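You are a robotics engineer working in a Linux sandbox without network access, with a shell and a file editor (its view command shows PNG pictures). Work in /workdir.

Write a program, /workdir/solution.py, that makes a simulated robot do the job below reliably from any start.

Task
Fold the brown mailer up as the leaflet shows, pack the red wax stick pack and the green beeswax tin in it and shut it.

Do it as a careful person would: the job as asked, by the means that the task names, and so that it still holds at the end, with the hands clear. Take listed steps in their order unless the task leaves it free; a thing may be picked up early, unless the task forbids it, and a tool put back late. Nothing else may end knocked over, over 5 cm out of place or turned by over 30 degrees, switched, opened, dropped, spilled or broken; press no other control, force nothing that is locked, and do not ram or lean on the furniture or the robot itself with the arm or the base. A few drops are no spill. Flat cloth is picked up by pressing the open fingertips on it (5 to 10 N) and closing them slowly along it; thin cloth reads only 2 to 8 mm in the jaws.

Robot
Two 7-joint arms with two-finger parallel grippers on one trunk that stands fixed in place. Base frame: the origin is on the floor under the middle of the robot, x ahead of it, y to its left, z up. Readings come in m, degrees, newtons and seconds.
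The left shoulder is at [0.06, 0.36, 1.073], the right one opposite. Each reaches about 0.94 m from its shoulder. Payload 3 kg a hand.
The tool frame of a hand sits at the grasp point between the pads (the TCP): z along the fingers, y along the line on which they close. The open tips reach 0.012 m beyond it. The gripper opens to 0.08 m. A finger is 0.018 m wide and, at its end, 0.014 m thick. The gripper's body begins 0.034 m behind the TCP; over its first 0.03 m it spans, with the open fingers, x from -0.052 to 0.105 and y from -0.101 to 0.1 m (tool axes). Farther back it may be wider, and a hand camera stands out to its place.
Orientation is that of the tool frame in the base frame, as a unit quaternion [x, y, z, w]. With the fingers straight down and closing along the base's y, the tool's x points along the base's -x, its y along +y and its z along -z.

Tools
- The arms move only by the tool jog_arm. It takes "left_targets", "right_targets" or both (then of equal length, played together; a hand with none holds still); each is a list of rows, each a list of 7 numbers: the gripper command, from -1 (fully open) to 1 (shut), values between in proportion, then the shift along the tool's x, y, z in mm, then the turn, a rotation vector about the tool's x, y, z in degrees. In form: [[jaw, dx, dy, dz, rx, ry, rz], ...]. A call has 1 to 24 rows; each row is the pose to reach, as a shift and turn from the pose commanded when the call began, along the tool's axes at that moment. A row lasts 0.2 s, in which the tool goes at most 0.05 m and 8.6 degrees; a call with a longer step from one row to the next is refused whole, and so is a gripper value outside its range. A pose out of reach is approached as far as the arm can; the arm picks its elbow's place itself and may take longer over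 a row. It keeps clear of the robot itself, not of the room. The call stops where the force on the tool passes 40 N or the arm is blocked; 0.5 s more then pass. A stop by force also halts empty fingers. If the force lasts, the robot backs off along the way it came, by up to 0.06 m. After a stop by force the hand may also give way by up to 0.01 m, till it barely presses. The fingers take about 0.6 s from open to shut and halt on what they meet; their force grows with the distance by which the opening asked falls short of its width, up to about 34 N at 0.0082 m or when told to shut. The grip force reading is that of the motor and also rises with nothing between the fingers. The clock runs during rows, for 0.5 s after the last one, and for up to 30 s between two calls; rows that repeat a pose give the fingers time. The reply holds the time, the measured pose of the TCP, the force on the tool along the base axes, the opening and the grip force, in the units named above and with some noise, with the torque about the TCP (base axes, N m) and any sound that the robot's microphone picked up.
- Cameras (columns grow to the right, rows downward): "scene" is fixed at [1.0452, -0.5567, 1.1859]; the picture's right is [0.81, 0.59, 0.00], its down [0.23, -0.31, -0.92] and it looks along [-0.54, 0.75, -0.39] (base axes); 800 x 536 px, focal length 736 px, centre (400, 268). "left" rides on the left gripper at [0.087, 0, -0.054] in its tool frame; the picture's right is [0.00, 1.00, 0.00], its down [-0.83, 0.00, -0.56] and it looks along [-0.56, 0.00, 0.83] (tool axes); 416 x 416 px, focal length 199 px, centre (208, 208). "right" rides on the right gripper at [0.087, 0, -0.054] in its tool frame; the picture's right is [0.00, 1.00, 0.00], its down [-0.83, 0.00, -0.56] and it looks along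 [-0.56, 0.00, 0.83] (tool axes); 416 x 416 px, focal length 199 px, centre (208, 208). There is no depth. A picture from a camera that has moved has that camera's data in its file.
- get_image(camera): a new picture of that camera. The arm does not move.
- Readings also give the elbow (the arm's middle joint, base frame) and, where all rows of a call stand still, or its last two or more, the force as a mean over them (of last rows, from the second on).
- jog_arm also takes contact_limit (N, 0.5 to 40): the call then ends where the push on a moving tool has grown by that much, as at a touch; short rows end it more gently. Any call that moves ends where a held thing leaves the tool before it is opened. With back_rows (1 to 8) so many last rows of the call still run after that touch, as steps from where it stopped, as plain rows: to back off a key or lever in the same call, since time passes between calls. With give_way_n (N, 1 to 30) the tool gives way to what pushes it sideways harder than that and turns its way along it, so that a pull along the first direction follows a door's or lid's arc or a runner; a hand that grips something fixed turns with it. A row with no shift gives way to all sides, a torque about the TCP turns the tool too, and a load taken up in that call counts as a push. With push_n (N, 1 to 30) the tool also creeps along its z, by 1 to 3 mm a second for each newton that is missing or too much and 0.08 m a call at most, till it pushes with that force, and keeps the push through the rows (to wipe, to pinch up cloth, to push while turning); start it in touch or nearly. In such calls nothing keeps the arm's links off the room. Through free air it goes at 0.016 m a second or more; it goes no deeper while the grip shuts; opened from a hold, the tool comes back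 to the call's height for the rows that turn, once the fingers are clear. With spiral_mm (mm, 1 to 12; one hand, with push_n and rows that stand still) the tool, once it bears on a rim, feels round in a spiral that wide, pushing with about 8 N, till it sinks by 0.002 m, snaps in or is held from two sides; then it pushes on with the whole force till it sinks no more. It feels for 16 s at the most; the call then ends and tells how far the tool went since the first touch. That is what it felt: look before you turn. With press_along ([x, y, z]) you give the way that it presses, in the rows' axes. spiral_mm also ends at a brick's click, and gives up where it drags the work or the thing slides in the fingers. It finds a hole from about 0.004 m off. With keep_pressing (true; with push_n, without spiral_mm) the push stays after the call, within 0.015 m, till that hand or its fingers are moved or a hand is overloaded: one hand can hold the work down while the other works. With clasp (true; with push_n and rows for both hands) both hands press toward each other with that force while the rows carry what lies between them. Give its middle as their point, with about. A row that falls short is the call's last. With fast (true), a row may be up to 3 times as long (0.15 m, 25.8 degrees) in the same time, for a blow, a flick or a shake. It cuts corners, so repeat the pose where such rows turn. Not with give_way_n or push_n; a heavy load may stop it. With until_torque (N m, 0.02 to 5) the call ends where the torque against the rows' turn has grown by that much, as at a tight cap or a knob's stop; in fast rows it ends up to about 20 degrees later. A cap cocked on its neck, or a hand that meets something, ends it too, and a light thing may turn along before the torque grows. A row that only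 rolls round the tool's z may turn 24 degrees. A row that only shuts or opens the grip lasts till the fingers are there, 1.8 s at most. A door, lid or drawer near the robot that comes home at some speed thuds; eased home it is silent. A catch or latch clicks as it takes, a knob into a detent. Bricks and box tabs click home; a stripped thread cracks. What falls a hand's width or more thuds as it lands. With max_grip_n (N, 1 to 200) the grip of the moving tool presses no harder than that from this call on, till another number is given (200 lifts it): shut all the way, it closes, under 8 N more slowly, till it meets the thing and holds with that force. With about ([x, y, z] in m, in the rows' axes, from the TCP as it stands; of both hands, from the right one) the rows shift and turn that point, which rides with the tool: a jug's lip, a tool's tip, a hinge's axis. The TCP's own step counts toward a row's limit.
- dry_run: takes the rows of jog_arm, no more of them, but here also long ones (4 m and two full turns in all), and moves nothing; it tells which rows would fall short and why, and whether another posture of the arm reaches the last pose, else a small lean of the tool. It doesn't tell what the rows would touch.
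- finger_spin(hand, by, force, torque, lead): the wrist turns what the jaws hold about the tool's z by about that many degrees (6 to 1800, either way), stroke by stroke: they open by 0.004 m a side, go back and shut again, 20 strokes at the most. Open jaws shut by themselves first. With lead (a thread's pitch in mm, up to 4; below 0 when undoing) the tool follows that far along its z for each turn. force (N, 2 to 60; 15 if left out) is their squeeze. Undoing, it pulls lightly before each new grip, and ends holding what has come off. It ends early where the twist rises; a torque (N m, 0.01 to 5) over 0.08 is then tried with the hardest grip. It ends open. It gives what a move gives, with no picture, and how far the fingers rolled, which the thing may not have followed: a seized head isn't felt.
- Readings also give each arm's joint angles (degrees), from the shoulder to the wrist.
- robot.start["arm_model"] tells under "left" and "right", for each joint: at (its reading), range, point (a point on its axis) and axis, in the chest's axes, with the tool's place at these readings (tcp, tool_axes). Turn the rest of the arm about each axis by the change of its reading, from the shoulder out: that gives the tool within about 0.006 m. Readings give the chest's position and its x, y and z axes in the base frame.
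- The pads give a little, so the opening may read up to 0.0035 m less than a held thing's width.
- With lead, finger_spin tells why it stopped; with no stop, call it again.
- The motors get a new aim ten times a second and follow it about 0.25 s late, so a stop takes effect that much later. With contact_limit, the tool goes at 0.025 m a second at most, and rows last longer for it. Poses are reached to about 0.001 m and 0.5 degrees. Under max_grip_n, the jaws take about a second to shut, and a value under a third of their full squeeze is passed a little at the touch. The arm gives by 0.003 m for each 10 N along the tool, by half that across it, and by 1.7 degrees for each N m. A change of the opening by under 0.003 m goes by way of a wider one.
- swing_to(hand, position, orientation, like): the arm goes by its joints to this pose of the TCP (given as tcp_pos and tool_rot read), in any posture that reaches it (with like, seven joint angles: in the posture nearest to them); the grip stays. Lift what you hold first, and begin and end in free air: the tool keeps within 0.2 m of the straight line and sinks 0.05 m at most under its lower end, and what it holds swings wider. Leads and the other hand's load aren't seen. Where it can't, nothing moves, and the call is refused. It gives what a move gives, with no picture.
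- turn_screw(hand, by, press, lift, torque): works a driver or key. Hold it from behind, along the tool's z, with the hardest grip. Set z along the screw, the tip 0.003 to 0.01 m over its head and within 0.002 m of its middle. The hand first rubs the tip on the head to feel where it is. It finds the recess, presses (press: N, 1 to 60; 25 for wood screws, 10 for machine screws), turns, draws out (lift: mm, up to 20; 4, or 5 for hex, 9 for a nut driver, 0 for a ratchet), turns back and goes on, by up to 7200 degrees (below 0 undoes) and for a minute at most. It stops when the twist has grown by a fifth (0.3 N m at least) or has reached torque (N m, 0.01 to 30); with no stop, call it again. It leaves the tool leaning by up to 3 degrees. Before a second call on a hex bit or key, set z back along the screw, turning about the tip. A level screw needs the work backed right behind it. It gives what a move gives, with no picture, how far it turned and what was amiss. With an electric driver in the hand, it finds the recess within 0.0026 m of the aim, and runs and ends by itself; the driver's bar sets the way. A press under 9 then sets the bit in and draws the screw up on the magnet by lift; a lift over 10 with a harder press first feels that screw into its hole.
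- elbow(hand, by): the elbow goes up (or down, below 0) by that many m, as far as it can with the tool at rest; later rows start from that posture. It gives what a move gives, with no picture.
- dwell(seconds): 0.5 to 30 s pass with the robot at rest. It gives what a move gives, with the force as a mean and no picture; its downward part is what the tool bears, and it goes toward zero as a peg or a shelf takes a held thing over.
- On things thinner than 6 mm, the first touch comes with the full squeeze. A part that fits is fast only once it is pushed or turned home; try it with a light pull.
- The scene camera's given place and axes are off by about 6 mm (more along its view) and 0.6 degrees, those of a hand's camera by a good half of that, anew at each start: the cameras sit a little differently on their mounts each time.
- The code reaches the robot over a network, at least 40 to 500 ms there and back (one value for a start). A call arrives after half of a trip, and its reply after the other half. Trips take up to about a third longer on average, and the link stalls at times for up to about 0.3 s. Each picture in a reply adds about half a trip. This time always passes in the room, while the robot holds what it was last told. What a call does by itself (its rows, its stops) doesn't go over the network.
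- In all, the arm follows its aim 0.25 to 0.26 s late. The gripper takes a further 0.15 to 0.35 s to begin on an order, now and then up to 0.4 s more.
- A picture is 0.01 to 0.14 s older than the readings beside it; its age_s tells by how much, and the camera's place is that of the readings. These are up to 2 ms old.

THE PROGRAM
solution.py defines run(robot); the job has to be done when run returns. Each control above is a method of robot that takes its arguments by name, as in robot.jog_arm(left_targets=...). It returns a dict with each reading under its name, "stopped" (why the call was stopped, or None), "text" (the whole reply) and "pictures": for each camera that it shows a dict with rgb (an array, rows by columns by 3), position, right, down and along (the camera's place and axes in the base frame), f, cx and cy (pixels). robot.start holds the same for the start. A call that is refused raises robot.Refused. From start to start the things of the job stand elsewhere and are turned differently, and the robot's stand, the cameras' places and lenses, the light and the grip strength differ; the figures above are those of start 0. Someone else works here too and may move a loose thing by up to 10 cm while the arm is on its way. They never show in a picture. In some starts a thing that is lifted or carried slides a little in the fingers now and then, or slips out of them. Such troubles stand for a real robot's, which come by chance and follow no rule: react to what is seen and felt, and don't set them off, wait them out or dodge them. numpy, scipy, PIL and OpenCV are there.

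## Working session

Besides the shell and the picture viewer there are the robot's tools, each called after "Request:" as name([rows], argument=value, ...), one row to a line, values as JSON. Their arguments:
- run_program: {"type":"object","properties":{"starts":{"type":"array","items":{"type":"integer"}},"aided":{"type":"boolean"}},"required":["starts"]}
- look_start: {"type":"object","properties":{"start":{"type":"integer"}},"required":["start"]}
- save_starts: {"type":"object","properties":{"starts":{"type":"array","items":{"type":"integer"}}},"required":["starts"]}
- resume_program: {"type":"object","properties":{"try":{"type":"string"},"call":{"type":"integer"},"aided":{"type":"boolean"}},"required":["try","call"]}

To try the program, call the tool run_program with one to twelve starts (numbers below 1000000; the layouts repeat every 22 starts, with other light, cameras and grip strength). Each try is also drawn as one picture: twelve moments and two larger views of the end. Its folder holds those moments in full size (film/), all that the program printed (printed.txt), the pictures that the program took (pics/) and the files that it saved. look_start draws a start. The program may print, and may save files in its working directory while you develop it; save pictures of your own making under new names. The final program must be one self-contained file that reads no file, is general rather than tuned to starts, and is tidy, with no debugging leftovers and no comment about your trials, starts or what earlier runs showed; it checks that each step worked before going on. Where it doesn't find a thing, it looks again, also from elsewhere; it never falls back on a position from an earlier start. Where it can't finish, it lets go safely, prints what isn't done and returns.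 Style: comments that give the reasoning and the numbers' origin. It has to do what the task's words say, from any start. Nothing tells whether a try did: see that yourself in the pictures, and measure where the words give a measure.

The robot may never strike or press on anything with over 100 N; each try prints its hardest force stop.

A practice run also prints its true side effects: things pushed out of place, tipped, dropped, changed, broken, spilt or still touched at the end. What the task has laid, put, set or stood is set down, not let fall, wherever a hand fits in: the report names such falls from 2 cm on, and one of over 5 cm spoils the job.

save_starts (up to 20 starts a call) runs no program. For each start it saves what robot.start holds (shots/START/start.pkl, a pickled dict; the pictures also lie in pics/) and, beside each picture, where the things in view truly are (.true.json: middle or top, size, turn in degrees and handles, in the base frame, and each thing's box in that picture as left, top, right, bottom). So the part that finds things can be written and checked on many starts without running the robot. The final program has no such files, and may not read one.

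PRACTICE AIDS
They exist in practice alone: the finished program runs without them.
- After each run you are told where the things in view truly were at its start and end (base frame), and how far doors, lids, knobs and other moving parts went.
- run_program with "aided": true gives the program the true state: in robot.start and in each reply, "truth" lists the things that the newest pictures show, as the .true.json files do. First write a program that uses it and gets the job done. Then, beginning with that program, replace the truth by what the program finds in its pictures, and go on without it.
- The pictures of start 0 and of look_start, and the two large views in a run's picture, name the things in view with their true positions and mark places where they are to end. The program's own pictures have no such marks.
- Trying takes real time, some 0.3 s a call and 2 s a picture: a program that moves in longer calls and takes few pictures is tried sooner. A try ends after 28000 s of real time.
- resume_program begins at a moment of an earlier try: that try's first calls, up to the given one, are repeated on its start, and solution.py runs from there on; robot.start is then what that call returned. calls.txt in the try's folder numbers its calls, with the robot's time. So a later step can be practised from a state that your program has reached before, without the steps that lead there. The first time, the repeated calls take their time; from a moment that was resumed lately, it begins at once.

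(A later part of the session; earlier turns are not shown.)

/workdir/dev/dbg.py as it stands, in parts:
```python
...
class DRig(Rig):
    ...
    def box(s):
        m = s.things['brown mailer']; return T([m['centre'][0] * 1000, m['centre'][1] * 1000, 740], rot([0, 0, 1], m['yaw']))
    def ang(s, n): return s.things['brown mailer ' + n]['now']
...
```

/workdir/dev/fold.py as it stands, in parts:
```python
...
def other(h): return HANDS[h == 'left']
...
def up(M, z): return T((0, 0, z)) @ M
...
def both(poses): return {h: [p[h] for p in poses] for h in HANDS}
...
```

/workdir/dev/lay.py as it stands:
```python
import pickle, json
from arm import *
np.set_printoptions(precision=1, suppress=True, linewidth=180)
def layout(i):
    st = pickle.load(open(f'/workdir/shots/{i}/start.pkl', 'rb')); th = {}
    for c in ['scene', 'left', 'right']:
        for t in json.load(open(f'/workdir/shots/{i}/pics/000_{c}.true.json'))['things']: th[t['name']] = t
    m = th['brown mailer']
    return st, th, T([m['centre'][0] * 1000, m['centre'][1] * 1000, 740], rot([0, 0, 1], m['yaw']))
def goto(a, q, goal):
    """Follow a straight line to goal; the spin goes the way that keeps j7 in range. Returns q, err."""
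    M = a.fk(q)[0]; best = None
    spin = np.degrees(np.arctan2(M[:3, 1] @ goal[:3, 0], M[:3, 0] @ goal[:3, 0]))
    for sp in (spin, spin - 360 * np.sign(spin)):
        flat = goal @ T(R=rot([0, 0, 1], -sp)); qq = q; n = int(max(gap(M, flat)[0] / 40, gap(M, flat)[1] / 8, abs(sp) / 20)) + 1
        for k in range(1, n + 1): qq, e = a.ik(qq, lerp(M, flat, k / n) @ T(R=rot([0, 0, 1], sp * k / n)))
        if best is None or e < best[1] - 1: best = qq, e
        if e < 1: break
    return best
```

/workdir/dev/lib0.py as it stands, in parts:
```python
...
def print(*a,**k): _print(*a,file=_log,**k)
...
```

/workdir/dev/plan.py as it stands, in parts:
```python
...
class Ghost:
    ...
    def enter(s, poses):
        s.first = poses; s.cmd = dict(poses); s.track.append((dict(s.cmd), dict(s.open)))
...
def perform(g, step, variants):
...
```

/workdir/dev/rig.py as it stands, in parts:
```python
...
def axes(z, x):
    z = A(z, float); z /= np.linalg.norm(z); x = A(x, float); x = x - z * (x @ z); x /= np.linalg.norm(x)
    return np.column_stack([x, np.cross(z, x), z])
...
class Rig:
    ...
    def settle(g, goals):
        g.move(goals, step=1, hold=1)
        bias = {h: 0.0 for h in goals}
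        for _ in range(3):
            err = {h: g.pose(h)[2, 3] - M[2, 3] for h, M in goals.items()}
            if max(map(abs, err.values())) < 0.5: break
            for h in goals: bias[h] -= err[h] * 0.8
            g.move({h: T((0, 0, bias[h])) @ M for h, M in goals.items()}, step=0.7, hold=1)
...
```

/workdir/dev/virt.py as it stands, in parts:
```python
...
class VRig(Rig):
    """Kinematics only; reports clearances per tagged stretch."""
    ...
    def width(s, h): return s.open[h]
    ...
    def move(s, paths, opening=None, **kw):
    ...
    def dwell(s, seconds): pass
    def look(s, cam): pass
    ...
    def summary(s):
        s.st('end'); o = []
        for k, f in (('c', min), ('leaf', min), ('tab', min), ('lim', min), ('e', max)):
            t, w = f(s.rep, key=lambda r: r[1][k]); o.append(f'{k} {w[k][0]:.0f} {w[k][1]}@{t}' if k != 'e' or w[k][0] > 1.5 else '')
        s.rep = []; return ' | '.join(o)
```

View /workdir/pics/v.png

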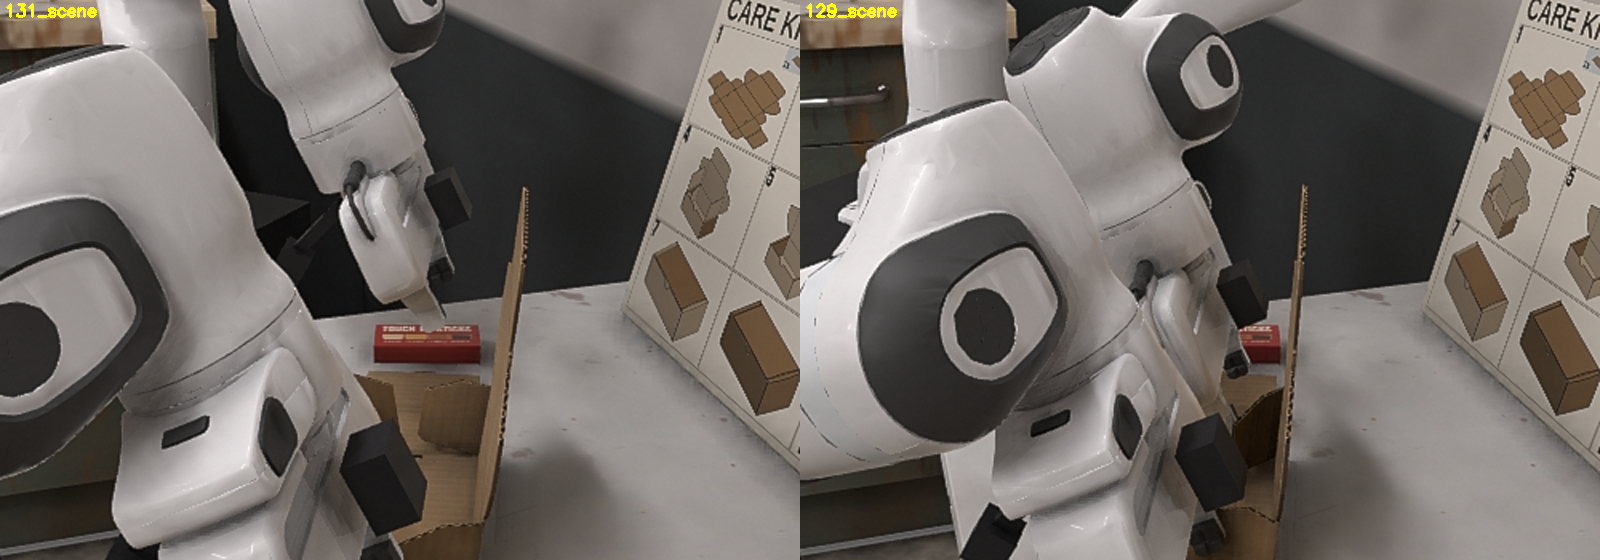

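```bash
cd /workdir
cat >> dev/fold.py <<'E'
ROLL = 44
def side(B, m, x, z, lean, y=-22):
    """Hand on side m that closes along X and leans outward, the middle between its tips at (m*x, y, z)."""
    return B @ T((m * x, y, z), axes((-m * sd(lean), 0, -cd(lean)), (0, -1, 0)))
def on_flap(B, m, outer, bend, r, lean):
    """The inner fingertip on the inner wall's outer face, r from its hinge."""
    a = outer + 2 * bend
    p = A([88.3, 1.5]) + sum(l * A([cd(t), sd(t)]) for l, t in ((61.1, outer), (6.7, outer + bend), (r, a)))
    n = A([sd(a), -cd(a)]); u = A([cd(lean), -sd(lean)])
    return side(B, m, *(p + n * (1.5 + 7 * abs(n @ u)) + u * (ROLL / 2 + 7)), lean)
def astride(B, m, z, lean, opening=ROLL, x=91):
    """The outer finger's inner corner on the upright outer wall."""
    return side(B, m, x - opening / 2 * cd(lean), z + opening / 2 * sd(lean), lean)
def sides_up(g, B, R):
    two = lambda f, *a: {R: f(B, 1, *a), other(R): f(B, -1, *a)}
    edge = lambda x, z: two(side, x + ROLL / 2 + 14, z, 0)
    g.enter(edge(200, 150))
    g.move(both([edge(219, 40), edge(219, 7)]), opening=ROLL, step=30)
    g.move(edge(219, 3), step=1.5); g.settle(edge(219, 0.7))
    g.move(edge(210, 0.7), step=1.5, hold=1); g.st('squeeze')
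    g.move(both([edge(209.5, 5), edge(208, 14), edge(205, 28)]), step=5); g.st('lifted', 'right')
    g.move(both([edge(198, 46), edge(189, 62), edge(176, 77), edge(161, 88), edge(131, 98)]), step=10); g.st('upright', 'right')
    g.move(both([two(on_flap, 70, 25, 42, 20), two(on_flap, 86, 33, 35, 30), two(astride, 42, 30)]), step=8); g.dwell(4); g.st('level', 'scene')
    g.move(both([two(on_flap, 86, 33, 35, 30), two(on_flap, 70, 25, 42, 25), edge(160, 105)]), step=15); g.st('free', 'scene')
def roll(g, B, h, m):
    o = other(h); stop = lambda x, z: side(B, -m, x + (ROLL / 2 + 14) * cd(25), z - (ROLL / 2 + 14) * sd(25), 25)
    g.enter({h: side(B, m, 196, 105, 0), o: side(B, -m, 196, 105, 0)})
    g.move({h: [side(B, m, 190, 95, 10), on_flap(B, m, 60, 25, 40, 25), on_flap(B, m, 86, 33, 35, 30)], o: [stop(150, 50), stop(125, 38), stop(92, 45)]}, opening=ROLL, step=10); g.st('up', 'scene')
    g.move({h: astride(B, m, 42, 30)}, step=6); g.st('level', 'scene')
    g.move({h: [astride(B, m, 34, 20), astride(B, m, 24, 8)]}, step=4, turn=3); g.st('down', 'scene')
    g.move({o: [stop(135, 45), side(B, -m, 196, 105, 0)]}, step=25)
    for w, lean in ((33, 4), (22, 0), (11, 0)):
        g.move({h: astride(B, m, 24, lean, w, 90)}, opening=w, step=3, hold=2); g.st(f'w{w} {g.width(h):.1f}', 'scene')
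    g.move({h: g.cmd[h]}, opening=0, max_grip_n=20, hold=2); g.st(f'shut {g.width(h):.1f}', 'scene')
    g.move({h: g.cmd[h]}, opening=ROLL, hold=2); g.st('open', 'scene')
    g.move({h: [up(g.cmd[h], 70), side(B, m, 196, 105, 0)]}, step=25); g.st('off', 'scene')
E
cat > dev/exp.py <<'E'
from dbg import *
from fold import *
def run(robot):
    g=DRig(robot); g.look('scene'); g.look('right'); B=g.B=g.box()
    perform(g, sides_up, [(B, h) for h in HANDS[::-1]])
    perform(g, roll, [(B, 'left', -1)])
E
cat > /tmp/t2.py <<'E'
import sys; sys.path.insert(0,'/workdir/dev')
from virt import *
from fold import *
for x,y,yaw in ((570,-49,-68),(550,0,-90),(500,-50,-90),(600,-100,-100)):
    g=VRig(16); B=T((x,y,740),rot([0,0,1],yaw))
    for st,v in ((sides_up,[(B,'right')]),(roll,[(B,'left',-1)]),(roll,[(B,'right',1)])):
        try: perform(g,st,v); print(yaw,g.why,'||',g.summary())
        except Stop: print(yaw,g.why)
E
python3 /tmp/t2.py
```

```text
-68 sides_up 33 L 41jump R 50 c 110 sw [11, 40] ['right'] || c 33 body/body@level | leaf 176 lbox@squeeze | tab 46 lbody@squeeze | lim 26 l6@level | 
-68 roll 35 L 46lim R 50 c 102 sw [12, 40] ['left', -1] || c 39 body/body@down | leaf 225 lbody@up | tab 29 rbody@up | lim 25 l6@level | 
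-68 roll 35 L 40lim R 50 c 102 sw [12, 40] ['right', 1] || c 39 body/body@down | leaf 193 lbody@up | tab 29 lbody@up | lim 22 l6@up | 
-90 sides_up 34 L 50 R 50 c 110 sw [40, 40] ['right'] || c 33 body/body@level | leaf 62 lbody@squeeze | tab 46 rbody@squeeze | lim 34 l4@swingr | 
-90 roll 37 L 50 R 50 c 102 sw [40, 40] ['left', -1] || c 39 body/body@down | leaf 120 lbody@up | tab 29 rbody@up | lim 36 l2@level | 
-90 roll 36 L 50 R 50 c 102 sw [40, 40] ['right', 1] || c 39 body/body@down | leaf 83 lbody@up | tab 29 lbody@up | lim 36 r2@level | 
-90 sides_up 34 L 50 R 49lim c 110 sw [39, 40] ['right'] || c 33 body/body@level | leaf 124 lbody@squeeze | tab 46 rbody@squeeze | lim 27 r4@squeeze | 
-90 roll 36 L 50 R 50 c 102 sw [40, 40] ['left', -1] || c 39 body/body@down | leaf 186 lbody@up | tab 29 rbody@up | lim 29 r4@swingr | 
-90 roll 36 L 50 R 37lim c 102 sw [40, 40] ['right', 1] || c 39 body/body@down | leaf 149 lbody@up | tab 29 lbody@up | lim 21 r1@w22 22.0 | 
-100 sides_up 34 L 50 R 50 c 110 sw [40, 39] ['right'] || c 33 body/body@level | leaf 47 lbody@squeeze | tab 46 rbody@squeeze | lim 29 l2@level | 
-100 roll 37 L 50 R 50 c 102 sw [40, 40] ['left', -1] || c 39 body/body@down | leaf 117 lbody@up | tab 29 rbody@up | lim 30 l2@level | 
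-100 roll 36 L 50 R 50 c 102 sw [40, 40] ['right', 1] || c 39 body/body@down | leaf 78 lbody@up | tab 29 lbody@up | lim 31 l2@up | 
```

```bash
cd /workdir; cat > dev/exp.py <<'E'
from dbg import *
from fold import *
def run(robot):
    g=DRig(robot); g.look('scene'); g.look('right'); B=g.B=g.box()
    B2=B@T((0,-5,0),rot([0,0,1],-20))
    g.move({'left':up(g.cmd['left'],60)@T((0,0,0)), 'right':up(g.cmd['right'],60)})
    g.move({'left':T(-60*B[:3,0])@g.cmd['left']})
    perform(g, drag, [(B,B2,'right',m) for m in (1,-1)])
    g.B=B2; g.st('after','right'); B=g.B=g.box()
    perform(g, sides_up, [(B, h) for h in HANDS[::-1]])
    perform(g, roll, [(B, 'left', -1)])
E
```

```text
(no output)
```

Request:
resume_program(try="029_start16", call=104, aided=true)

```text
start 16: the program ran to its end; ended at 287 s after 49 calls; force stops 0; side effects: none; picture: runs/030_start16/film.png
truly, at the start (base frame, m): brown mailer middle [0.532, -0.045, 0.741], turned -43.0 degrees; red wax stick pack middle [0.471, 0.191, 0.748], turned 27.0 degrees; brown mailer inside top [0.534, -0.042, 0.743], turned -43.0 degrees; green beeswax tin middle [0.334, 0.148, 0.749], turned -48.0 degrees; brown mailer right front ear middle [0.556, -0.177, 0.741], turned to -0.0 degrees (shut 90.0, open 0.0); brown mailer front wall middle [0.476, -0.105, 0.741], turned to 0.0 degrees (shut 90.0, open 0.0); brown mailer right outer wall middle [0.619, -0.126, 0.741], turned to -0.0 degrees (shut 90.0, open 0.0); brown mailer right wall top middle [0.644, -0.149, 0.741], turned to -0.0 degrees (shut 90.0, open 0.0); brown mailer right inner wall middle [0.668, -0.171, 0.741], turned to -0.0 degrees (shut 90.0, open 0.0); brown mailer left lid wing middle [0.569, 0.142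, 0.741], turned to 0.0 degrees (shut 90.0, open 0.0); brown mailer left back ear middle [0.507, 0.087, 0.741], turned to 0.0 degrees (shut 90.0, open 0.0); brown mailer right back ear middle [0.665, -0.059, 0.741], turned to 0.0 degrees (shut 90.0, open 0.0); mailer leaflet middle [0.778, 0.236, 0.887], turned -47.0 degrees; brown mailer left inner wall middle [0.395, 0.081, 0.741], turned to -0.0 degrees (shut 90.0, open 0.0); brown mailer left front ear middle [0.398, -0.032, 0.741], turned to -0.0 degrees (shut 90.0, open 0.0); brown mailer back wall middle [0.587, 0.015, 0.741], turned to -0.0 degrees (shut 90.0, open 0.0)
truly, at the end (base frame, m): brown mailer middle [0.565, -0.058, 0.741], turned -87.0 degrees; red wax stick pack middle [0.471, 0.191, 0.748], turned 27.0 degrees; brown mailer inside top [0.569, -0.058, 0.743], turned -87.0 degrees; green beeswax tin middle [0.334, 0.148, 0.749], turned -48.0 degrees; brown mailer left inner wall middle [0.556, 0.127, 0.748], turned to 1.5 degrees (shut 90.0, open 0.0); brown mailer right inner wall middle [0.574, -0.243, 0.747], turned to 2.0 degrees (shut 90.0, open 0.0); brown mailer left wall top middle [0.557, 0.094, 0.743], turned to 7.5 degrees (shut 90.0, open 0.0); brown mailer right wall top middle [0.572, -0.211, 0.742], turned to 6.4 degrees (shut 90.0, open 0.0); brown mailer right lid wing middle [0.644, -0.154, 0.85], turned to 0.2 degrees (shut 90.0, open 0.0); brown mailer left front ear middle [0.525, 0.031, 0.774], turned to 73.1 degrees (shut 90.0, open 0.0); brown mailer right front ear middle [0.534, -0.151, 0.774], turned to 72.9 degrees (shut 90.0, open 0.0); brown mailer left lid wing middle [0.634, 0.045, 0.85], turned to 0.3 degrees (shut 90.0, open 0.0); brown mailer left outer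 wall middle [0.559, 0.061, 0.742], turned to 0.6 degrees (shut 90.0, open 0.0); brown mailer right outer wall middle [0.571, -0.177, 0.742], turned to 0.1 degrees (shut 90.0, open 0.0); brown mailer right back ear middle [0.605, -0.145, 0.775], turned to 79.1 degrees (shut 90.0, open 0.0); brown mailer left back ear middle [0.597, 0.034, 0.775], turned to 75.3 degrees (shut 90.0, open 0.0)
truly, parts that move: brown mailer right front ear turns from 90 (shut) to 0 (open) degrees: -0 at the start, -0.5 to 127.2 on the way, 72.9 at the end; brown mailer front wall turns from 90 (shut) to 0 (open) degrees: 0 at the start, 0 to 84.6 on the way, 79.3 at the end; brown mailer right outer wall turns from 90 (shut) to 0 (open) degrees: -0 at the start, -0 to 0.1 on the way, 0.1 at the end; brown mailer right wall top turns from 90 (shut) to 0 (open) degrees: -0 at the start, -0.6 to 13.2 on the way, 6.4 at the end; brown mailer right inner wall turns from 90 (shut) to 0 (open) degrees: -0 at the start, -0 to 13.8 on the way, 2 at the end; brown mailer left lid wing turns from 90 (shut) to 0 (open) degrees: 0 at the start, 0 to 0.3 on the way, 0.3 at the end; brown mailer left back ear turns from 90 (shut) to 0 (open) degrees: 0 at the start, -1.1 to 132.5 on the way, 75.3 at the end; brown mailer right back ear turns from 90 (shut) to 0 (open) degrees: 0 at the start, -1.1 to 139.6 on the way, 79.1 at the end
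```

```bash
cd /workdir; dev/L 40 260
```

```text
== 030_start16 18:45:08
drag 37 L 50 R 50 c 119 sw [40] ['right', 1]
[7] 222s pinched l(-267,-5.4,210|0,-0,-0) r(25,-57,37|-0,-0,-0) B=82 F=82 lbe=76 lfe=73 rbe=79 rfe=72 box(-0,-1,2) 0 t0
[9] 225s dragged l(-267,-5.4,210|0,-0,0) r(4.1,-66,38|-0,0,0) B=80? F=81? lbe=76? lfe=73? rbe=79? rfe=72? box(-1,-4,2) -20 t0?
[12] 228s after l(-250,-92,210|1,0,-1) r(24,-69,129|0,1,-1) B=80? F=81? lbe=76? lfe=73? rbe=79? rfe=72? box(-1,1,1) 0 t0?
sides_up 35 L 50 R 50 c 110 sw [40, 40] ['right']
[19] 242s squeeze l(-250,-21,0.6|-11,0,1) r(250,-22,1.0|9,-1,0) B=80? F=81? lbe=76 lfe=73 rbe=79 rfe=72 box(0,1,2) 0 t0
[21] 244s lifted l(-244,-22,28|-7,-0,2) r(244,-22,29|7,1,2) B=80? F=81? lbe=76? lfe=73? liw=13? lwt=13? rbe=79? rfe=72? riw=14? rwt=13? box(0,0,1) 0 t0?
[23] 248s upright l(-167,-23,97|-0,0,-1) r(167,-22,98|1,-1,-0) B=80? F=81? lbe=76? lfe=73? lwt=7? rbe=79? rfe=72? riw=2? rwt=6? box(0,0,1) 0 t0?
[26] 256s level l(-73,-22,53|-1,-0,-0) r(71,-22,53|-0,-0,-1) B=79? F=84? lbe=76? lfe=84? lwt=7? rbe=79? rfe=84? riw=2? rwt=6? box(-0,-3,1) 0 t0?
[28] 259s free l(-196,-22,106|-0,-0,-0) r(197,-23,105|-0,0,-1) B=79? F=84? lbe=76? lfe=73? lwt=7? rbe=79? rfe=73? riw=2? rwt=6? box(-0,-3,1) 0 t0?
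roll 36 L 50 R 50 c 102 sw [40, 40] ['left', -1]
[32] 267s up l(-85,-24,72|1,0,-1) r(125,-22,30|-0,-0,-0) B=79? F=80? lbe=76? lfe=73? lwt=7? rbe=79? rfe=78? riw=2? rwt=6? box(-4,-3,1) -1 t0?
[34] 269s level l(-73,-23,53|-1,-1,-1) r(125,-22,30|-0,0,0) B=78? F=81? lbe=76? lfe=88? lwt=7? rbe=79? rfe=79? riw=2? rwt=6? box(-3,-4,1) -1 t0?
[36] 272s down l(-70,-21,27|1,0,0) r(125,-22,30|-1,-0,-1) B=78? F=81? lbe=76? lfe=88? lwt=7? rbe=79? rfe=80? riw=2? rwt=6? box(-3,-3,1) -1 t0?
[39] 275s w33 32.8 l(-73,-22,26|-1,-0,-0) r(198,-23,107|0,0,1) B=78? F=79? lbe=76? lfe=81? lwt=7? rbe=79? rfe=73? riw=2? rwt=6? box(4,-2,1) 0 t0?
[41] 277s w22 21.9 l(-79,-21,25|-0,0,-0) r(198,-23,107|-0,0,1) B=78? F=79? lbe=76? lfe=79? lwt=7? rbe=79? rfe=73? riw=2? rwt=6? box(6,-2,2) 0 t0?
[43] 279s w11 10.8 l(-84,-22,24|-1,-0,-0) r(198,-23,106|-0,1,1) B=78? F=79? lbe=76? lfe=79? lwt=7? rbe=79? rfe=73? riw=2? rwt=6? box(7,-2,1) 0 t0?
[45] 282s shut 2.8 l(-84,-22,24|-0,0,0) r(198,-23,106|-1,0,1) B=78? F=79? lbe=75? lfe=89? lwt=8? rbe=79? rfe=73? riw=2? rwt=6? box(2,-4,1) -1 t0?
[47] 284s open l(-84,-22,24|-0,-0,-0) r(198,-23,106|-1,-1,1) B=78? F=79? lbe=75? lfe=73? lwt=8? rbe=79? rfe=73? riw=2? rwt=6? box(2,-4,1) -1 t0?
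[49] 286s off l(-196,-22,104|-0,-0,0) r(198,-23,106|-0,0,-0) B=78? F=79? lbe=75? lfe=73? lwt=8? rbe=79? rfe=73? riw=2? rwt=6? box(2,-4,1) -1 t0?
```

```bash
cd /workdir; sed -n 105,122p runs/030_start16/calls.txt | tr '\n' ';'
python3 - <<'E'
s=open('dev/fold.py').read()
a=s.index("    g.move(both([edge(209.5, 5)"); b=s.index("    g.move(both([two(on_flap, 70, 25, 42, 20)")
s=s[:a]+'''    toggle = lambda a: edge(149.4 + 6.7 * cd(a / 2) + 54 * cd(a) + .8 * sd(a), 1.5 + 6.7 * sd(a / 2) + 54 * sd(a) - .8 * cd(a))
    g.move(both([toggle(a) for a in (4, 10, 20, 32, 45, 58, 70)]), step=8, hold=1); g.st('70', 'right')
    g.move(both([edge(182, 62), edge(205, 55), edge(222, 30), edge(219, 4)]), step=15); g.st('let go', 'right')
    g.move(both([edge(213, 4), edge(208, 12), edge(201, 24), edge(192, 38), edge(180, 55)]), step=7); g.st('pass 2', 'right')
    g.move(both([edge(160, 78), edge(131, 98)]), step=10); g.st('upright', 'right')
'''+s[b:]
open('dev/fold.py','w').write(s)
E
cat > dev/exp.py <<'E'
from dbg import *
from fold import *
def run(robot):
    g=DRig(robot); g.look('right'); B=g.B=g.box()
    perform(g, sides_up, [(B, h) for h in HANDS[::-1]])
    if g.ang('left outer wall')>20: perform(g, roll, [(B, 'left', -1)])
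E
```

```text
105 211.6 s get_image;106 211.9 s get_image;107 213.1 s jog_arm;108 214.9 s jog_arm;109 217.4 s swing_to;110 219.1 s jog_arm;111 222.0 s jog_arm;112 224.7 s jog_arm;113 224.9 s get_image;114 226.3 s jog_arm;115 227.8 s jog_arm;116 228.0 s get_image;117 231.5 s swing_to;118 234.3 s swing_to;119 236.2 s jog_arm;120 237.4 s jog_arm;121 238.9 s jog_arm;122 240.0 s jog_arm;
```

Request:
resume_program(try="030_start16", call=118, aided=true)

```text
start 16: the program ran to its end; ended at 277 s after 26 calls; force stops 1, the hardest at 41 N; side effects: kit box right side is still touched; kit box left side is still touched; kit box left inner is still touched; picture: runs/031_start16/film.png
truly, at the start (base frame, m): brown mailer middle [0.532, -0.045, 0.741], turned -43.0 degrees; red wax stick pack middle [0.471, 0.191, 0.748], turned 27.0 degrees; brown mailer inside top [0.534, -0.042, 0.743], turned -43.0 degrees; green beeswax tin middle [0.334, 0.148, 0.749], turned -48.0 degrees; brown mailer right front ear middle [0.556, -0.177, 0.741], turned to -0.0 degrees (shut 90.0, open 0.0); brown mailer front wall middle [0.476, -0.105, 0.741], turned to 0.0 degrees (shut 90.0, open 0.0); brown mailer right outer wall middle [0.619, -0.126, 0.741], turned to -0.0 degrees (shut 90.0, open 0.0); brown mailer right wall top middle [0.644, -0.149, 0.741], turned to -0.0 degrees (shut 90.0, open 0.0); brown mailer right inner wall middle [0.668, -0.171, 0.741], turned to -0.0 degrees (shut 90.0, open 0.0); brown mailer left lid wing middle [0.569, 0.142, 0.741], turned to 0.0 degrees (shut 90.0, open 0.0); brown mailer left back ear middle [0.507, 0.087, 0.741], turned to 0.0 degrees (shut 90.0, open 0.0); brown mailer right back ear middle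 [0.665, -0.059, 0.741], turned to 0.0 degrees (shut 90.0, open 0.0); mailer leaflet middle [0.778, 0.236, 0.887], turned -47.0 degrees; brown mailer left inner wall middle [0.395, 0.081, 0.741], turned to -0.0 degrees (shut 90.0, open 0.0); brown mailer left front ear middle [0.398, -0.032, 0.741], turned to -0.0 degrees (shut 90.0, open 0.0); brown mailer back wall middle [0.587, 0.015, 0.741], turned to -0.0 degrees (shut 90.0, open 0.0)
truly, at the end (base frame, m): brown mailer middle [0.568, -0.053, 0.742], turned -86.0 degrees; red wax stick pack middle [0.471, 0.191, 0.748], turned 27.0 degrees; green beeswax tin middle [0.334, 0.148, 0.749], turned -48.0 degrees; brown mailer left wall top middle [0.562, 0.028, 0.806], turned to 4.0 degrees (shut 90.0, open 0.0); brown mailer left inner wall middle [0.564, -0.001, 0.817], turned to 64.2 degrees (shut 90.0, open 0.0); brown mailer right outer wall middle [0.574, -0.145, 0.772], turned to 82.7 degrees (shut 90.0, open 0.0); brown mailer right wall top middle [0.574, -0.149, 0.806], turned to 1.5 degrees (shut 90.0, open 0.0); brown mailer left front ear middle [0.52, 0.023, 0.777], turned to 105.1 degrees (shut 90.0, open 0.0); brown mailer right front ear middle [0.531, -0.142, 0.777], turned to 86.0 degrees (shut 90.0, open 0.0); brown mailer left outer wall middle [0.562, 0.032, 0.772], turned to 96.0 degrees (shut 90.0, open 0.0); brown mailer left back ear middle [0.606, 0.029, 0.777], turned to 104.9 degrees (shut 90.0, open 0.0); brown mailer right inner wall middle [0.573, -0.129, 0.83], turned to 49.8 degrees (shut 90.0, open 0.0); brown mailer right back ear middle [0.616, -0.137, 0.777], turned to 86.0 degrees (shut 90.0, open 0.0); brown mailer front wall middle [0.504, -0.057, 0.769], turned to 66.9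 degrees (shut 90.0, open 0.0); brown mailer left lid wing middle [0.656, 0.052, 0.844], turned to 0.3 degrees (shut 90.0, open 0.0); brown mailer back wall middle [0.631, -0.049, 0.77], turned to 66.6 degrees (shut 90.0, open 0.0)
truly, parts that move: brown mailer right front ear turns from 90 (shut) to 0 (open) degrees: -0 at the start, -0 to 90 on the way, 86 at the end; brown mailer front wall turns from 90 (shut) to 0 (open) degrees: 0 at the start, 0 to 81.7 on the way, 66.9 at the end; brown mailer right outer wall turns from 90 (shut) to 0 (open) degrees: -0 at the start, -0.1 to 90.4 on the way, 82.7 at the end; brown mailer right wall top turns from 90 (shut) to 0 (open) degrees: -0 at the start, -0.6 to 12.9 on the way, 1.5 at the end; brown mailer right inner wall turns from 90 (shut) to 0 (open) degrees: -0 at the start, -0 to 87.7 on the way, 49.8 at the end; brown mailer left lid wing turns from 90 (shut) to 0 (open) degrees: 0 at the start, 0 to 0.3 on the way, 0.3 at the end; brown mailer left back ear turns from 90 (shut) to 0 (open) degrees: 0 at the start, 0 to 105.2 on the way, 104.9 at the end; brown mailer right back ear turns from 90 (shut) to 0 (open) degrees: 0 at the start, 0 to 90 on the way, 86 at the end
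failed
```

```bash
cd /workdir; dev/L 40 260
```

```text
== 031_start16 18:49:53
sides_up 36 L 50 R 50 c 110 sw [40, 40] ['right']
[7] 243s squeeze l(-250,-21,0.8|-10,-1,1) r(251,-21,0.8|10,0,0) F=82 lbe=76 lfe=73 rbe=79 rfe=72 box(0,0,2) 0 t0
[9] 246s 70 l(-211,-21,58|-3,1,5) r(210,-21,58|3,-2,5) B=80? F=82? lbe=76? lfe=73? liw=62? lwt=10? rbe=79? rfe=72? riw=65? rwt=8? box(0,0,2) 0 t0?
[11] 249s let go l(-255,-22,3.8|-1,-0,1) r(255,-23,3.9|-0,1,0) B=80? F=82 lbe=76? lfe=73? liw=28? rbe=79? rfe=72? riw=30? box(0,0,1) 0 t0?
[13] 252s pass 2 l(-215,-22,55|-1,1,0) r(217,-22,54|0,1,0) B=80? F=82? lbe=76? lfe=73? liw=48? low=10? lwt=8? rbe=79? rfe=72? riw=51? row=9? rwt=7? box(1,-2,3) 0 t2?
[15] 255s upright l(-166,-22,98|-2,-0,0) r(167,-22,98|1,1,-0) B=79 F=80? lbe=76? lfe=73? liw=56? low=39? lwt=11? rbe=79? rfe=73? riw=58? row=37? rwt=11? box(-0,-17,10) 0 t10?
[18] 263s level l(-72,-22,53|0,-1,2) r(72,-22,54|1,0,2) B=79? F=74? lbe=90? lfe=90? liw=89? low=90? lwt=12? rbe=90? rfe=90? riw=88? row=90? rwt=12? box(-0,-2,1) 1 t0?
[20] 266s free l(-196,-22,105|1,-0,-1) r(196,-22,105|1,1,0) B=79? F=74? lbe=76? lfe=73? liw=50? low=49? rbe=79? rfe=73? riw=50? row=50? box(1,-2,1) 0 t0?
roll 36 L 50 R 50 c 102 sw [40, 40] ['left', -1]
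[24] 274s up l(-85,-22,73|-0,-1,6) r(125,-22,31|1,1,1) B=74 F=71? lbe=89? lfe=89? liw=66? low=89? lwt=5? rbe=82? rfe=82? riw=56? row=71? rwt=2? box(-14,-1,1) 0 t0?
  [25] STOP stopped in row 4 (left hand): the force on the tool passed its limit at 41 N (the rea
[26] 276s failed l(-70,-22,69|-2,-1,1) r(125,-22,31|1,1,-0) B=67 F=67? lbe=105? lfe=105? liw=64? low=96? lwt=4? rbe=86? rfe=86? riw=50? row=83? box(-3,-1,1) 0 t0?
```

```bash
cd /workdir
sed -n 119,146p runs/031_start16/calls.txt | tr '\n' ';'; dev/M 031 2 1.3 -1:100,120,700,500 -3:100,120,700,500 -6 -5
```

```text
119 232.8 s get_image;120 235.4 s swing_to;121 236.3 s swing_to;122 238.2 s jog_arm;123 239.5 s jog_arm;124 240.9 s jog_arm;125 243.0 s jog_arm;126 246.3 s jog_arm;127 246.5 s get_image;128 248.9 s jog_arm;129 249.1 s get_image;130 252.1 s jog_arm;131 252.2 s get_image;132 254.6 s jog_arm;133 254.8 s get_image;134 258.6 s jog_arm;135 263.3 s dwell;136 263.5 s get_image;137 266.5 s jog_arm;138 266.6 s get_image;139 268.6 s swing_to;140 269.5 s swing_to;141 274.2 s jog_arm;142 274.4 s get_image;143 276.2 s jog_arm;144 276.4 s get_image;
```

View /workdir/pics/v.png

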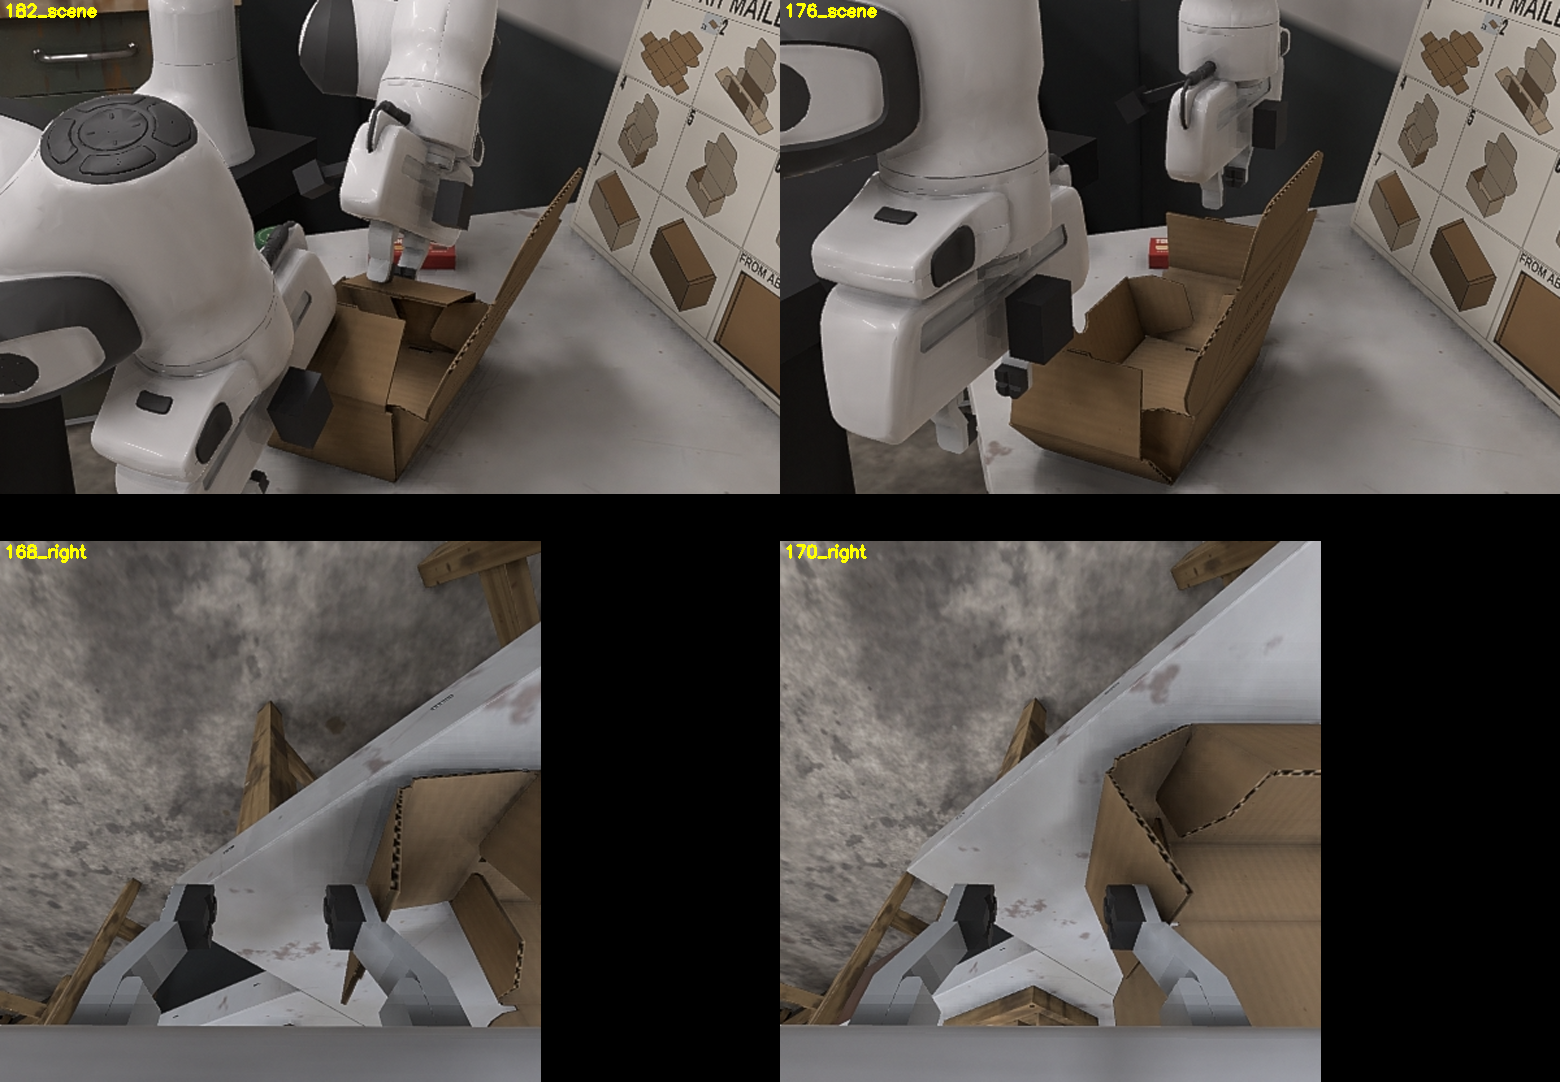

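```bash
cd /workdir; python3 - <<'E'
s=open('dev/fold.py').read()
s=s[:s.index("def roll(g")]
s+='''def roll(g, B, h, m):
    o = other(h); stop = lambda x, z: side(B, -m, x + (ROLL / 2 + 14) * cd(25), z - (ROLL / 2 + 14) * sd(25), 25)
    g.enter({h: side(B, m, 196, 105, 0), o: side(B, -m, 196, 105, 0)})
    g.move({h: astride(B, m, 58, 45, 50, 175), o: stop(150, 45)}, opening={h: 50, o: ROLL})
    g.move({h: [astride(B, m, 56, 45, 50, 125), astride(B, m, 52, 45, 50, 91.5)], o: [stop(125, 38), stop(91.5, 45)]}, step=10); g.st('up', 'scene')
    g.move({h: astride(B, m, 42, 30, 50, 91.5)}, step=4, turn=3); g.st('level', 'scene')
    g.move({h: [astride(B, m, 34, 20, 44, 91.5), astride(B, m, 24, 8, 44, 91.5)]}, step=4, turn=3, opening=44); g.st('down', 'scene')
    g.move({o: [stop(135, 45), side(B, -m, 196, 105, 0)]}, step=25)
    for w, lean in ((33, 4), (22, 0), (12, 0)):
        g.move({h: astride(B, m, 24, lean, w, 90)}, opening=w, step=3, hold=2); g.st(f'w{w} {g.width(h):.1f}', 'scene')
def finish(g, B, h, m):
    g.move({h: g.cmd[h]}, opening=0, max_grip_n=20, hold=2); g.st(f'shut {g.width(h):.1f}', 'scene')
    g.move({h: g.cmd[h]}, opening=ROLL, hold=2); g.st('open', 'scene')
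    g.move({h: [up(g.cmd[h], 70), side(B, m, 196, 105, 0)]}, step=25); g.st('off', 'scene')
'''
open('dev/fold.py','w').write(s)
E
cat > dev/exp.py <<'E'
from dbg import *
from fold import *
def run(robot):
    g=DRig(robot); g.look('scene'); g.look('right'); B=g.B=g.box()
    perform(g, roll, [(B, 'left', -1)])
    g.move({'right':side(B,1,150,200,20)}); g.st('view',['right','left','scene'])
    g.move({'left': g.cmd['left']}, opening=0, max_grip_n=20, hold=2); g.st(f'shut {g.width("left"):.1f}', ['right','scene'])
    g.move({'left': g.cmd['left']}, opening=ROLL, hold=2); g.st('open', ['right','scene'])
E
```

```text
(no output)
```

Request:
resume_program(try="031_start16", call=138, aided=true)

```text
start 16: the program ran to its end; ended at 293 s after 28 calls; force stops 0; side effects: kit box left inner is still touched; picture: runs/032_start16/film.png
truly, at the start (base frame, m): brown mailer middle [0.532, -0.045, 0.741], turned -43.0 degrees; red wax stick pack middle [0.471, 0.191, 0.748], turned 27.0 degrees; brown mailer inside top [0.534, -0.042, 0.743], turned -43.0 degrees; green beeswax tin middle [0.334, 0.148, 0.749], turned -48.0 degrees; brown mailer right front ear middle [0.556, -0.177, 0.741], turned to -0.0 degrees (shut 90.0, open 0.0); brown mailer front wall middle [0.476, -0.105, 0.741], turned to 0.0 degrees (shut 90.0, open 0.0); brown mailer right outer wall middle [0.619, -0.126, 0.741], turned to -0.0 degrees (shut 90.0, open 0.0); brown mailer right wall top middle [0.644, -0.149, 0.741], turned to -0.0 degrees (shut 90.0, open 0.0); brown mailer right inner wall middle [0.668, -0.171, 0.741], turned to -0.0 degrees (shut 90.0, open 0.0); brown mailer left lid wing middle [0.569, 0.142, 0.741], turned to 0.0 degrees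 (shut 90.0, open 0.0); brown mailer left back ear middle [0.507, 0.087, 0.741], turned to 0.0 degrees (shut 90.0, open 0.0); brown mailer right back ear middle [0.665, -0.059, 0.741], turned to 0.0 degrees (shut 90.0, open 0.0); mailer leaflet middle [0.778, 0.236, 0.887], turned -47.0 degrees; brown mailer left inner wall middle [0.395, 0.081, 0.741], turned to -0.0 degrees (shut 90.0, open 0.0); brown mailer left front ear middle [0.398, -0.032, 0.741], turned to -0.0 degrees (shut 90.0, open 0.0); brown mailer back wall middle [0.587, 0.015, 0.741], turned to -0.0 degrees (shut 90.0, open 0.0)
truly, at the end (base frame, m): brown mailer middle [0.571, -0.046, 0.741], turned -86.0 degrees; red wax stick pack middle [0.471, 0.191, 0.748], turned 27.0 degrees; brown mailer inside top [0.575, -0.046, 0.743], turned -86.0 degrees; green beeswax tin middle [0.334, 0.148, 0.749], turned -48.0 degrees; brown mailer left front ear middle [0.526, 0.036, 0.776], turned to 89.2 degrees (shut 90.0, open 0.0); brown mailer left inner wall middle [0.566, 0.022, 0.784], turned to 114.8 degrees (shut 90.0, open 0.0); brown mailer left outer wall middle [0.565, 0.042, 0.772], turned to 89.3 degrees (shut 90.0, open 0.0); brown mailer left wall top middle [0.565, 0.041, 0.806], turned to 31.2 degrees (shut 90.0, open 0.0); brown mailer left back ear middle [0.603, 0.041, 0.776], turned to 89.2 degrees (shut 90.0, open 0.0); brown mailer front wall middle [0.511, -0.051, 0.77], turned to 72.7 degrees (shut 90.0, open 0.0); brown mailer back wall middle [0.631, -0.042, 0.771], turned to 73.8 degrees (shut 90.0, open 0.0); brown mailer left lid wing middle [0.646, 0.058, 0.848], turned to 0.3 degrees (shut 90.0, open 0.0); brown mailer right inner wall middle [0.58, -0.177, 0.82], turned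 to 49.8 degrees (shut 90.0, open 0.0); brown mailer lid middle [0.653, -0.041, 0.848], turned to 0.3 degrees (shut 90.0, open 0.0); brown mailer right lid wing middle [0.66, -0.14, 0.848], turned to 0.2 degrees (shut 90.0, open 0.0); brown mailer right front ear middle [0.538, -0.141, 0.776], turned to 72.9 degrees (shut 90.0, open 0.0)
truly, parts that move: brown mailer right front ear turns from 90 (shut) to 0 (open) degrees: -0 at the start, -0 to 89.5 on the way, 72.9 at the end; brown mailer front wall turns from 90 (shut) to 0 (open) degrees: 0 at the start, 0 to 73.4 on the way, 72.7 at the end; brown mailer right outer wall turns from 90 (shut) to 0 (open) degrees: -0 at the start, -0.1 to 90 on the way, 47.2 at the end; brown mailer right wall top turns from 90 (shut) to 0 (open) degrees: -0 at the start, -0.6 to 12.4 on the way, 1.4 at the end; brown mailer right inner wall turns from 90 (shut) to 0 (open) degrees: -0 at the start, -0 to 88.5 on the way, 49.8 at the end; brown mailer left lid wing turns from 90 (shut) to 0 (open) degrees: 0 at the start, 0 to 0.3 on the way, 0.3 at the end; brown mailer left back ear turns from 90 (shut) to 0 (open) degrees: 0 at the start, 0 to 103.1 on the way, 89.2 at the end; brown mailer right back ear turns from 90 (shut) to 0 (open) degrees: 0 at the start, 0 to 89.5 on the way, 87.3 at the end
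```

```bash
cd /workdir; dev/L 40 260
```

```text
== 032_start16 18:57:04
roll 36 L 47lim R 50 c 102 sw [40, 40] ['left', -1]
[7] 274s up l(-75,-22,71|-2,0,1) r(125,-22,30|1,1,1) F=72? lbe=103? lfe=102? liw=56? low=94? lwt=2? rbe=86? rfe=85? riw=50? row=79? box(-6,2,2) 1 t0?
[9] 276s level l(-70,-22,55|-1,1,0) r(125,-22,30|2,0,-1) B=73? F=72? lbe=92? lfe=92? liw=85? low=91? lwt=8? rbe=87? rfe=87? riw=50? row=84? box(-3,2,2) 0 t0?
[11] 279s down l(-70,-22,28|-2,-0,1) r(125,-22,30|1,-0,-1) B=73? F=72? lbe=90? lfe=90? liw=125? low=90? lwt=9? rbe=87? rfe=87? riw=50? row=84? box(-2,3,1) 0 t0?
[14] 283s w33 33.2 l(-73,-22,25|-1,0,0) r(196,-23,106|-0,-1,-1) B=73? F=72? lbe=90? lfe=90? liw=127? low=90? lwt=20? rbe=87? rfe=73? riw=50? row=48? box(-1,3,2) 0 t0?
[16] 285s w22 25.2 l(-78,-22,25|-0,1,1) r(196,-23,106|-0,0,0) B=73? F=72? lbe=90? lfe=90? liw=123? low=90? lwt=34? rbe=87? rfe=73? riw=50? row=48? box(-1,3,2) 0 t0?
[18] 287s w12 19.1 l(-84,-22,24|0,-1,1) r(196,-23,106|1,0,1) B=73? F=72? lbe=90? lfe=90? liw=124? low=90? lwt=41? rbe=87? rfe=73? riw=50? row=47? box(-4,3,2) 0 t0?
[22] 288s view l(-84,-22,24|-1,-1,2) r(151,-22,200|-0,-0,-0) B=73? F=72? lbe=90? lfe=90? liw=123? low=90? lwt=43? rbe=87? rfe=73? riw=50? row=47? box(-3,3,1) 0 t0?
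[25] 290s shut 18.0 l(-84,-22,25|-0,-0,3) r(151,-22,200|0,-1,0) B=74? F=72? lbe=90? lfe=90? liw=122? low=90? lwt=43? rbe=87? rfe=73? riw=50? row=47? box(-4,2,2) 0 t0?
[28] 293s open l(-83,-23,24|-0,-0,0) r(151,-22,200|1,0,-0) B=74? F=73? lbe=89? lfe=89? liw=115? low=89? lwt=31? rbe=87? rfe=73? riw=50? row=47? box(-9,3,1) 0 t0?
```

```bash
cd /workdir; ls runs/032_start16/pics/*.png | tail -9 | tr '\n' ' '; sed -n 139,170p runs/032_start16/calls.txt | tr '\n' ';'; dev/M 032 2 2.6 -4:110,60,416,330 -3:260,200,600,480
```

```text
runs/032_start16/pics/193_scene.png runs/032_start16/pics/195_scene.png runs/032_start16/pics/197_right.png runs/032_start16/pics/198_left.png runs/032_start16/pics/199_scene.png runs/032_start16/pics/201_right.png runs/032_start16/pics/202_scene.png runs/032_start16/pics/204_right.png runs/032_start16/pics/205_scene.png 139 266.6 s get_image;140 266.9 s get_image;141 268.7 s swing_to;142 269.6 s swing_to;143 271.5 s jog_arm;144 274.2 s jog_arm;145 274.4 s get_image;146 276.2 s jog_arm;147 276.4 s get_image;148 278.8 s jog_arm;149 278.9 s get_image;150 281.0 s jog_arm;151 282.6 s jog_arm;152 282.8 s get_image;153 284.9 s jog_arm;154 285.1 s get_image;155 286.7 s jog_arm;156 286.9 s get_image;157 288.2 s jog_arm;158 288.4 s get_image;159 288.6 s get_image;160 288.9 s get_image;161 290.3 s jog_arm;162 290.5 s get_image;163 290.8 s get_image;164 292.6 s jog_arm;165 292.8 s get_image;166 293.1 s get_image;
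```

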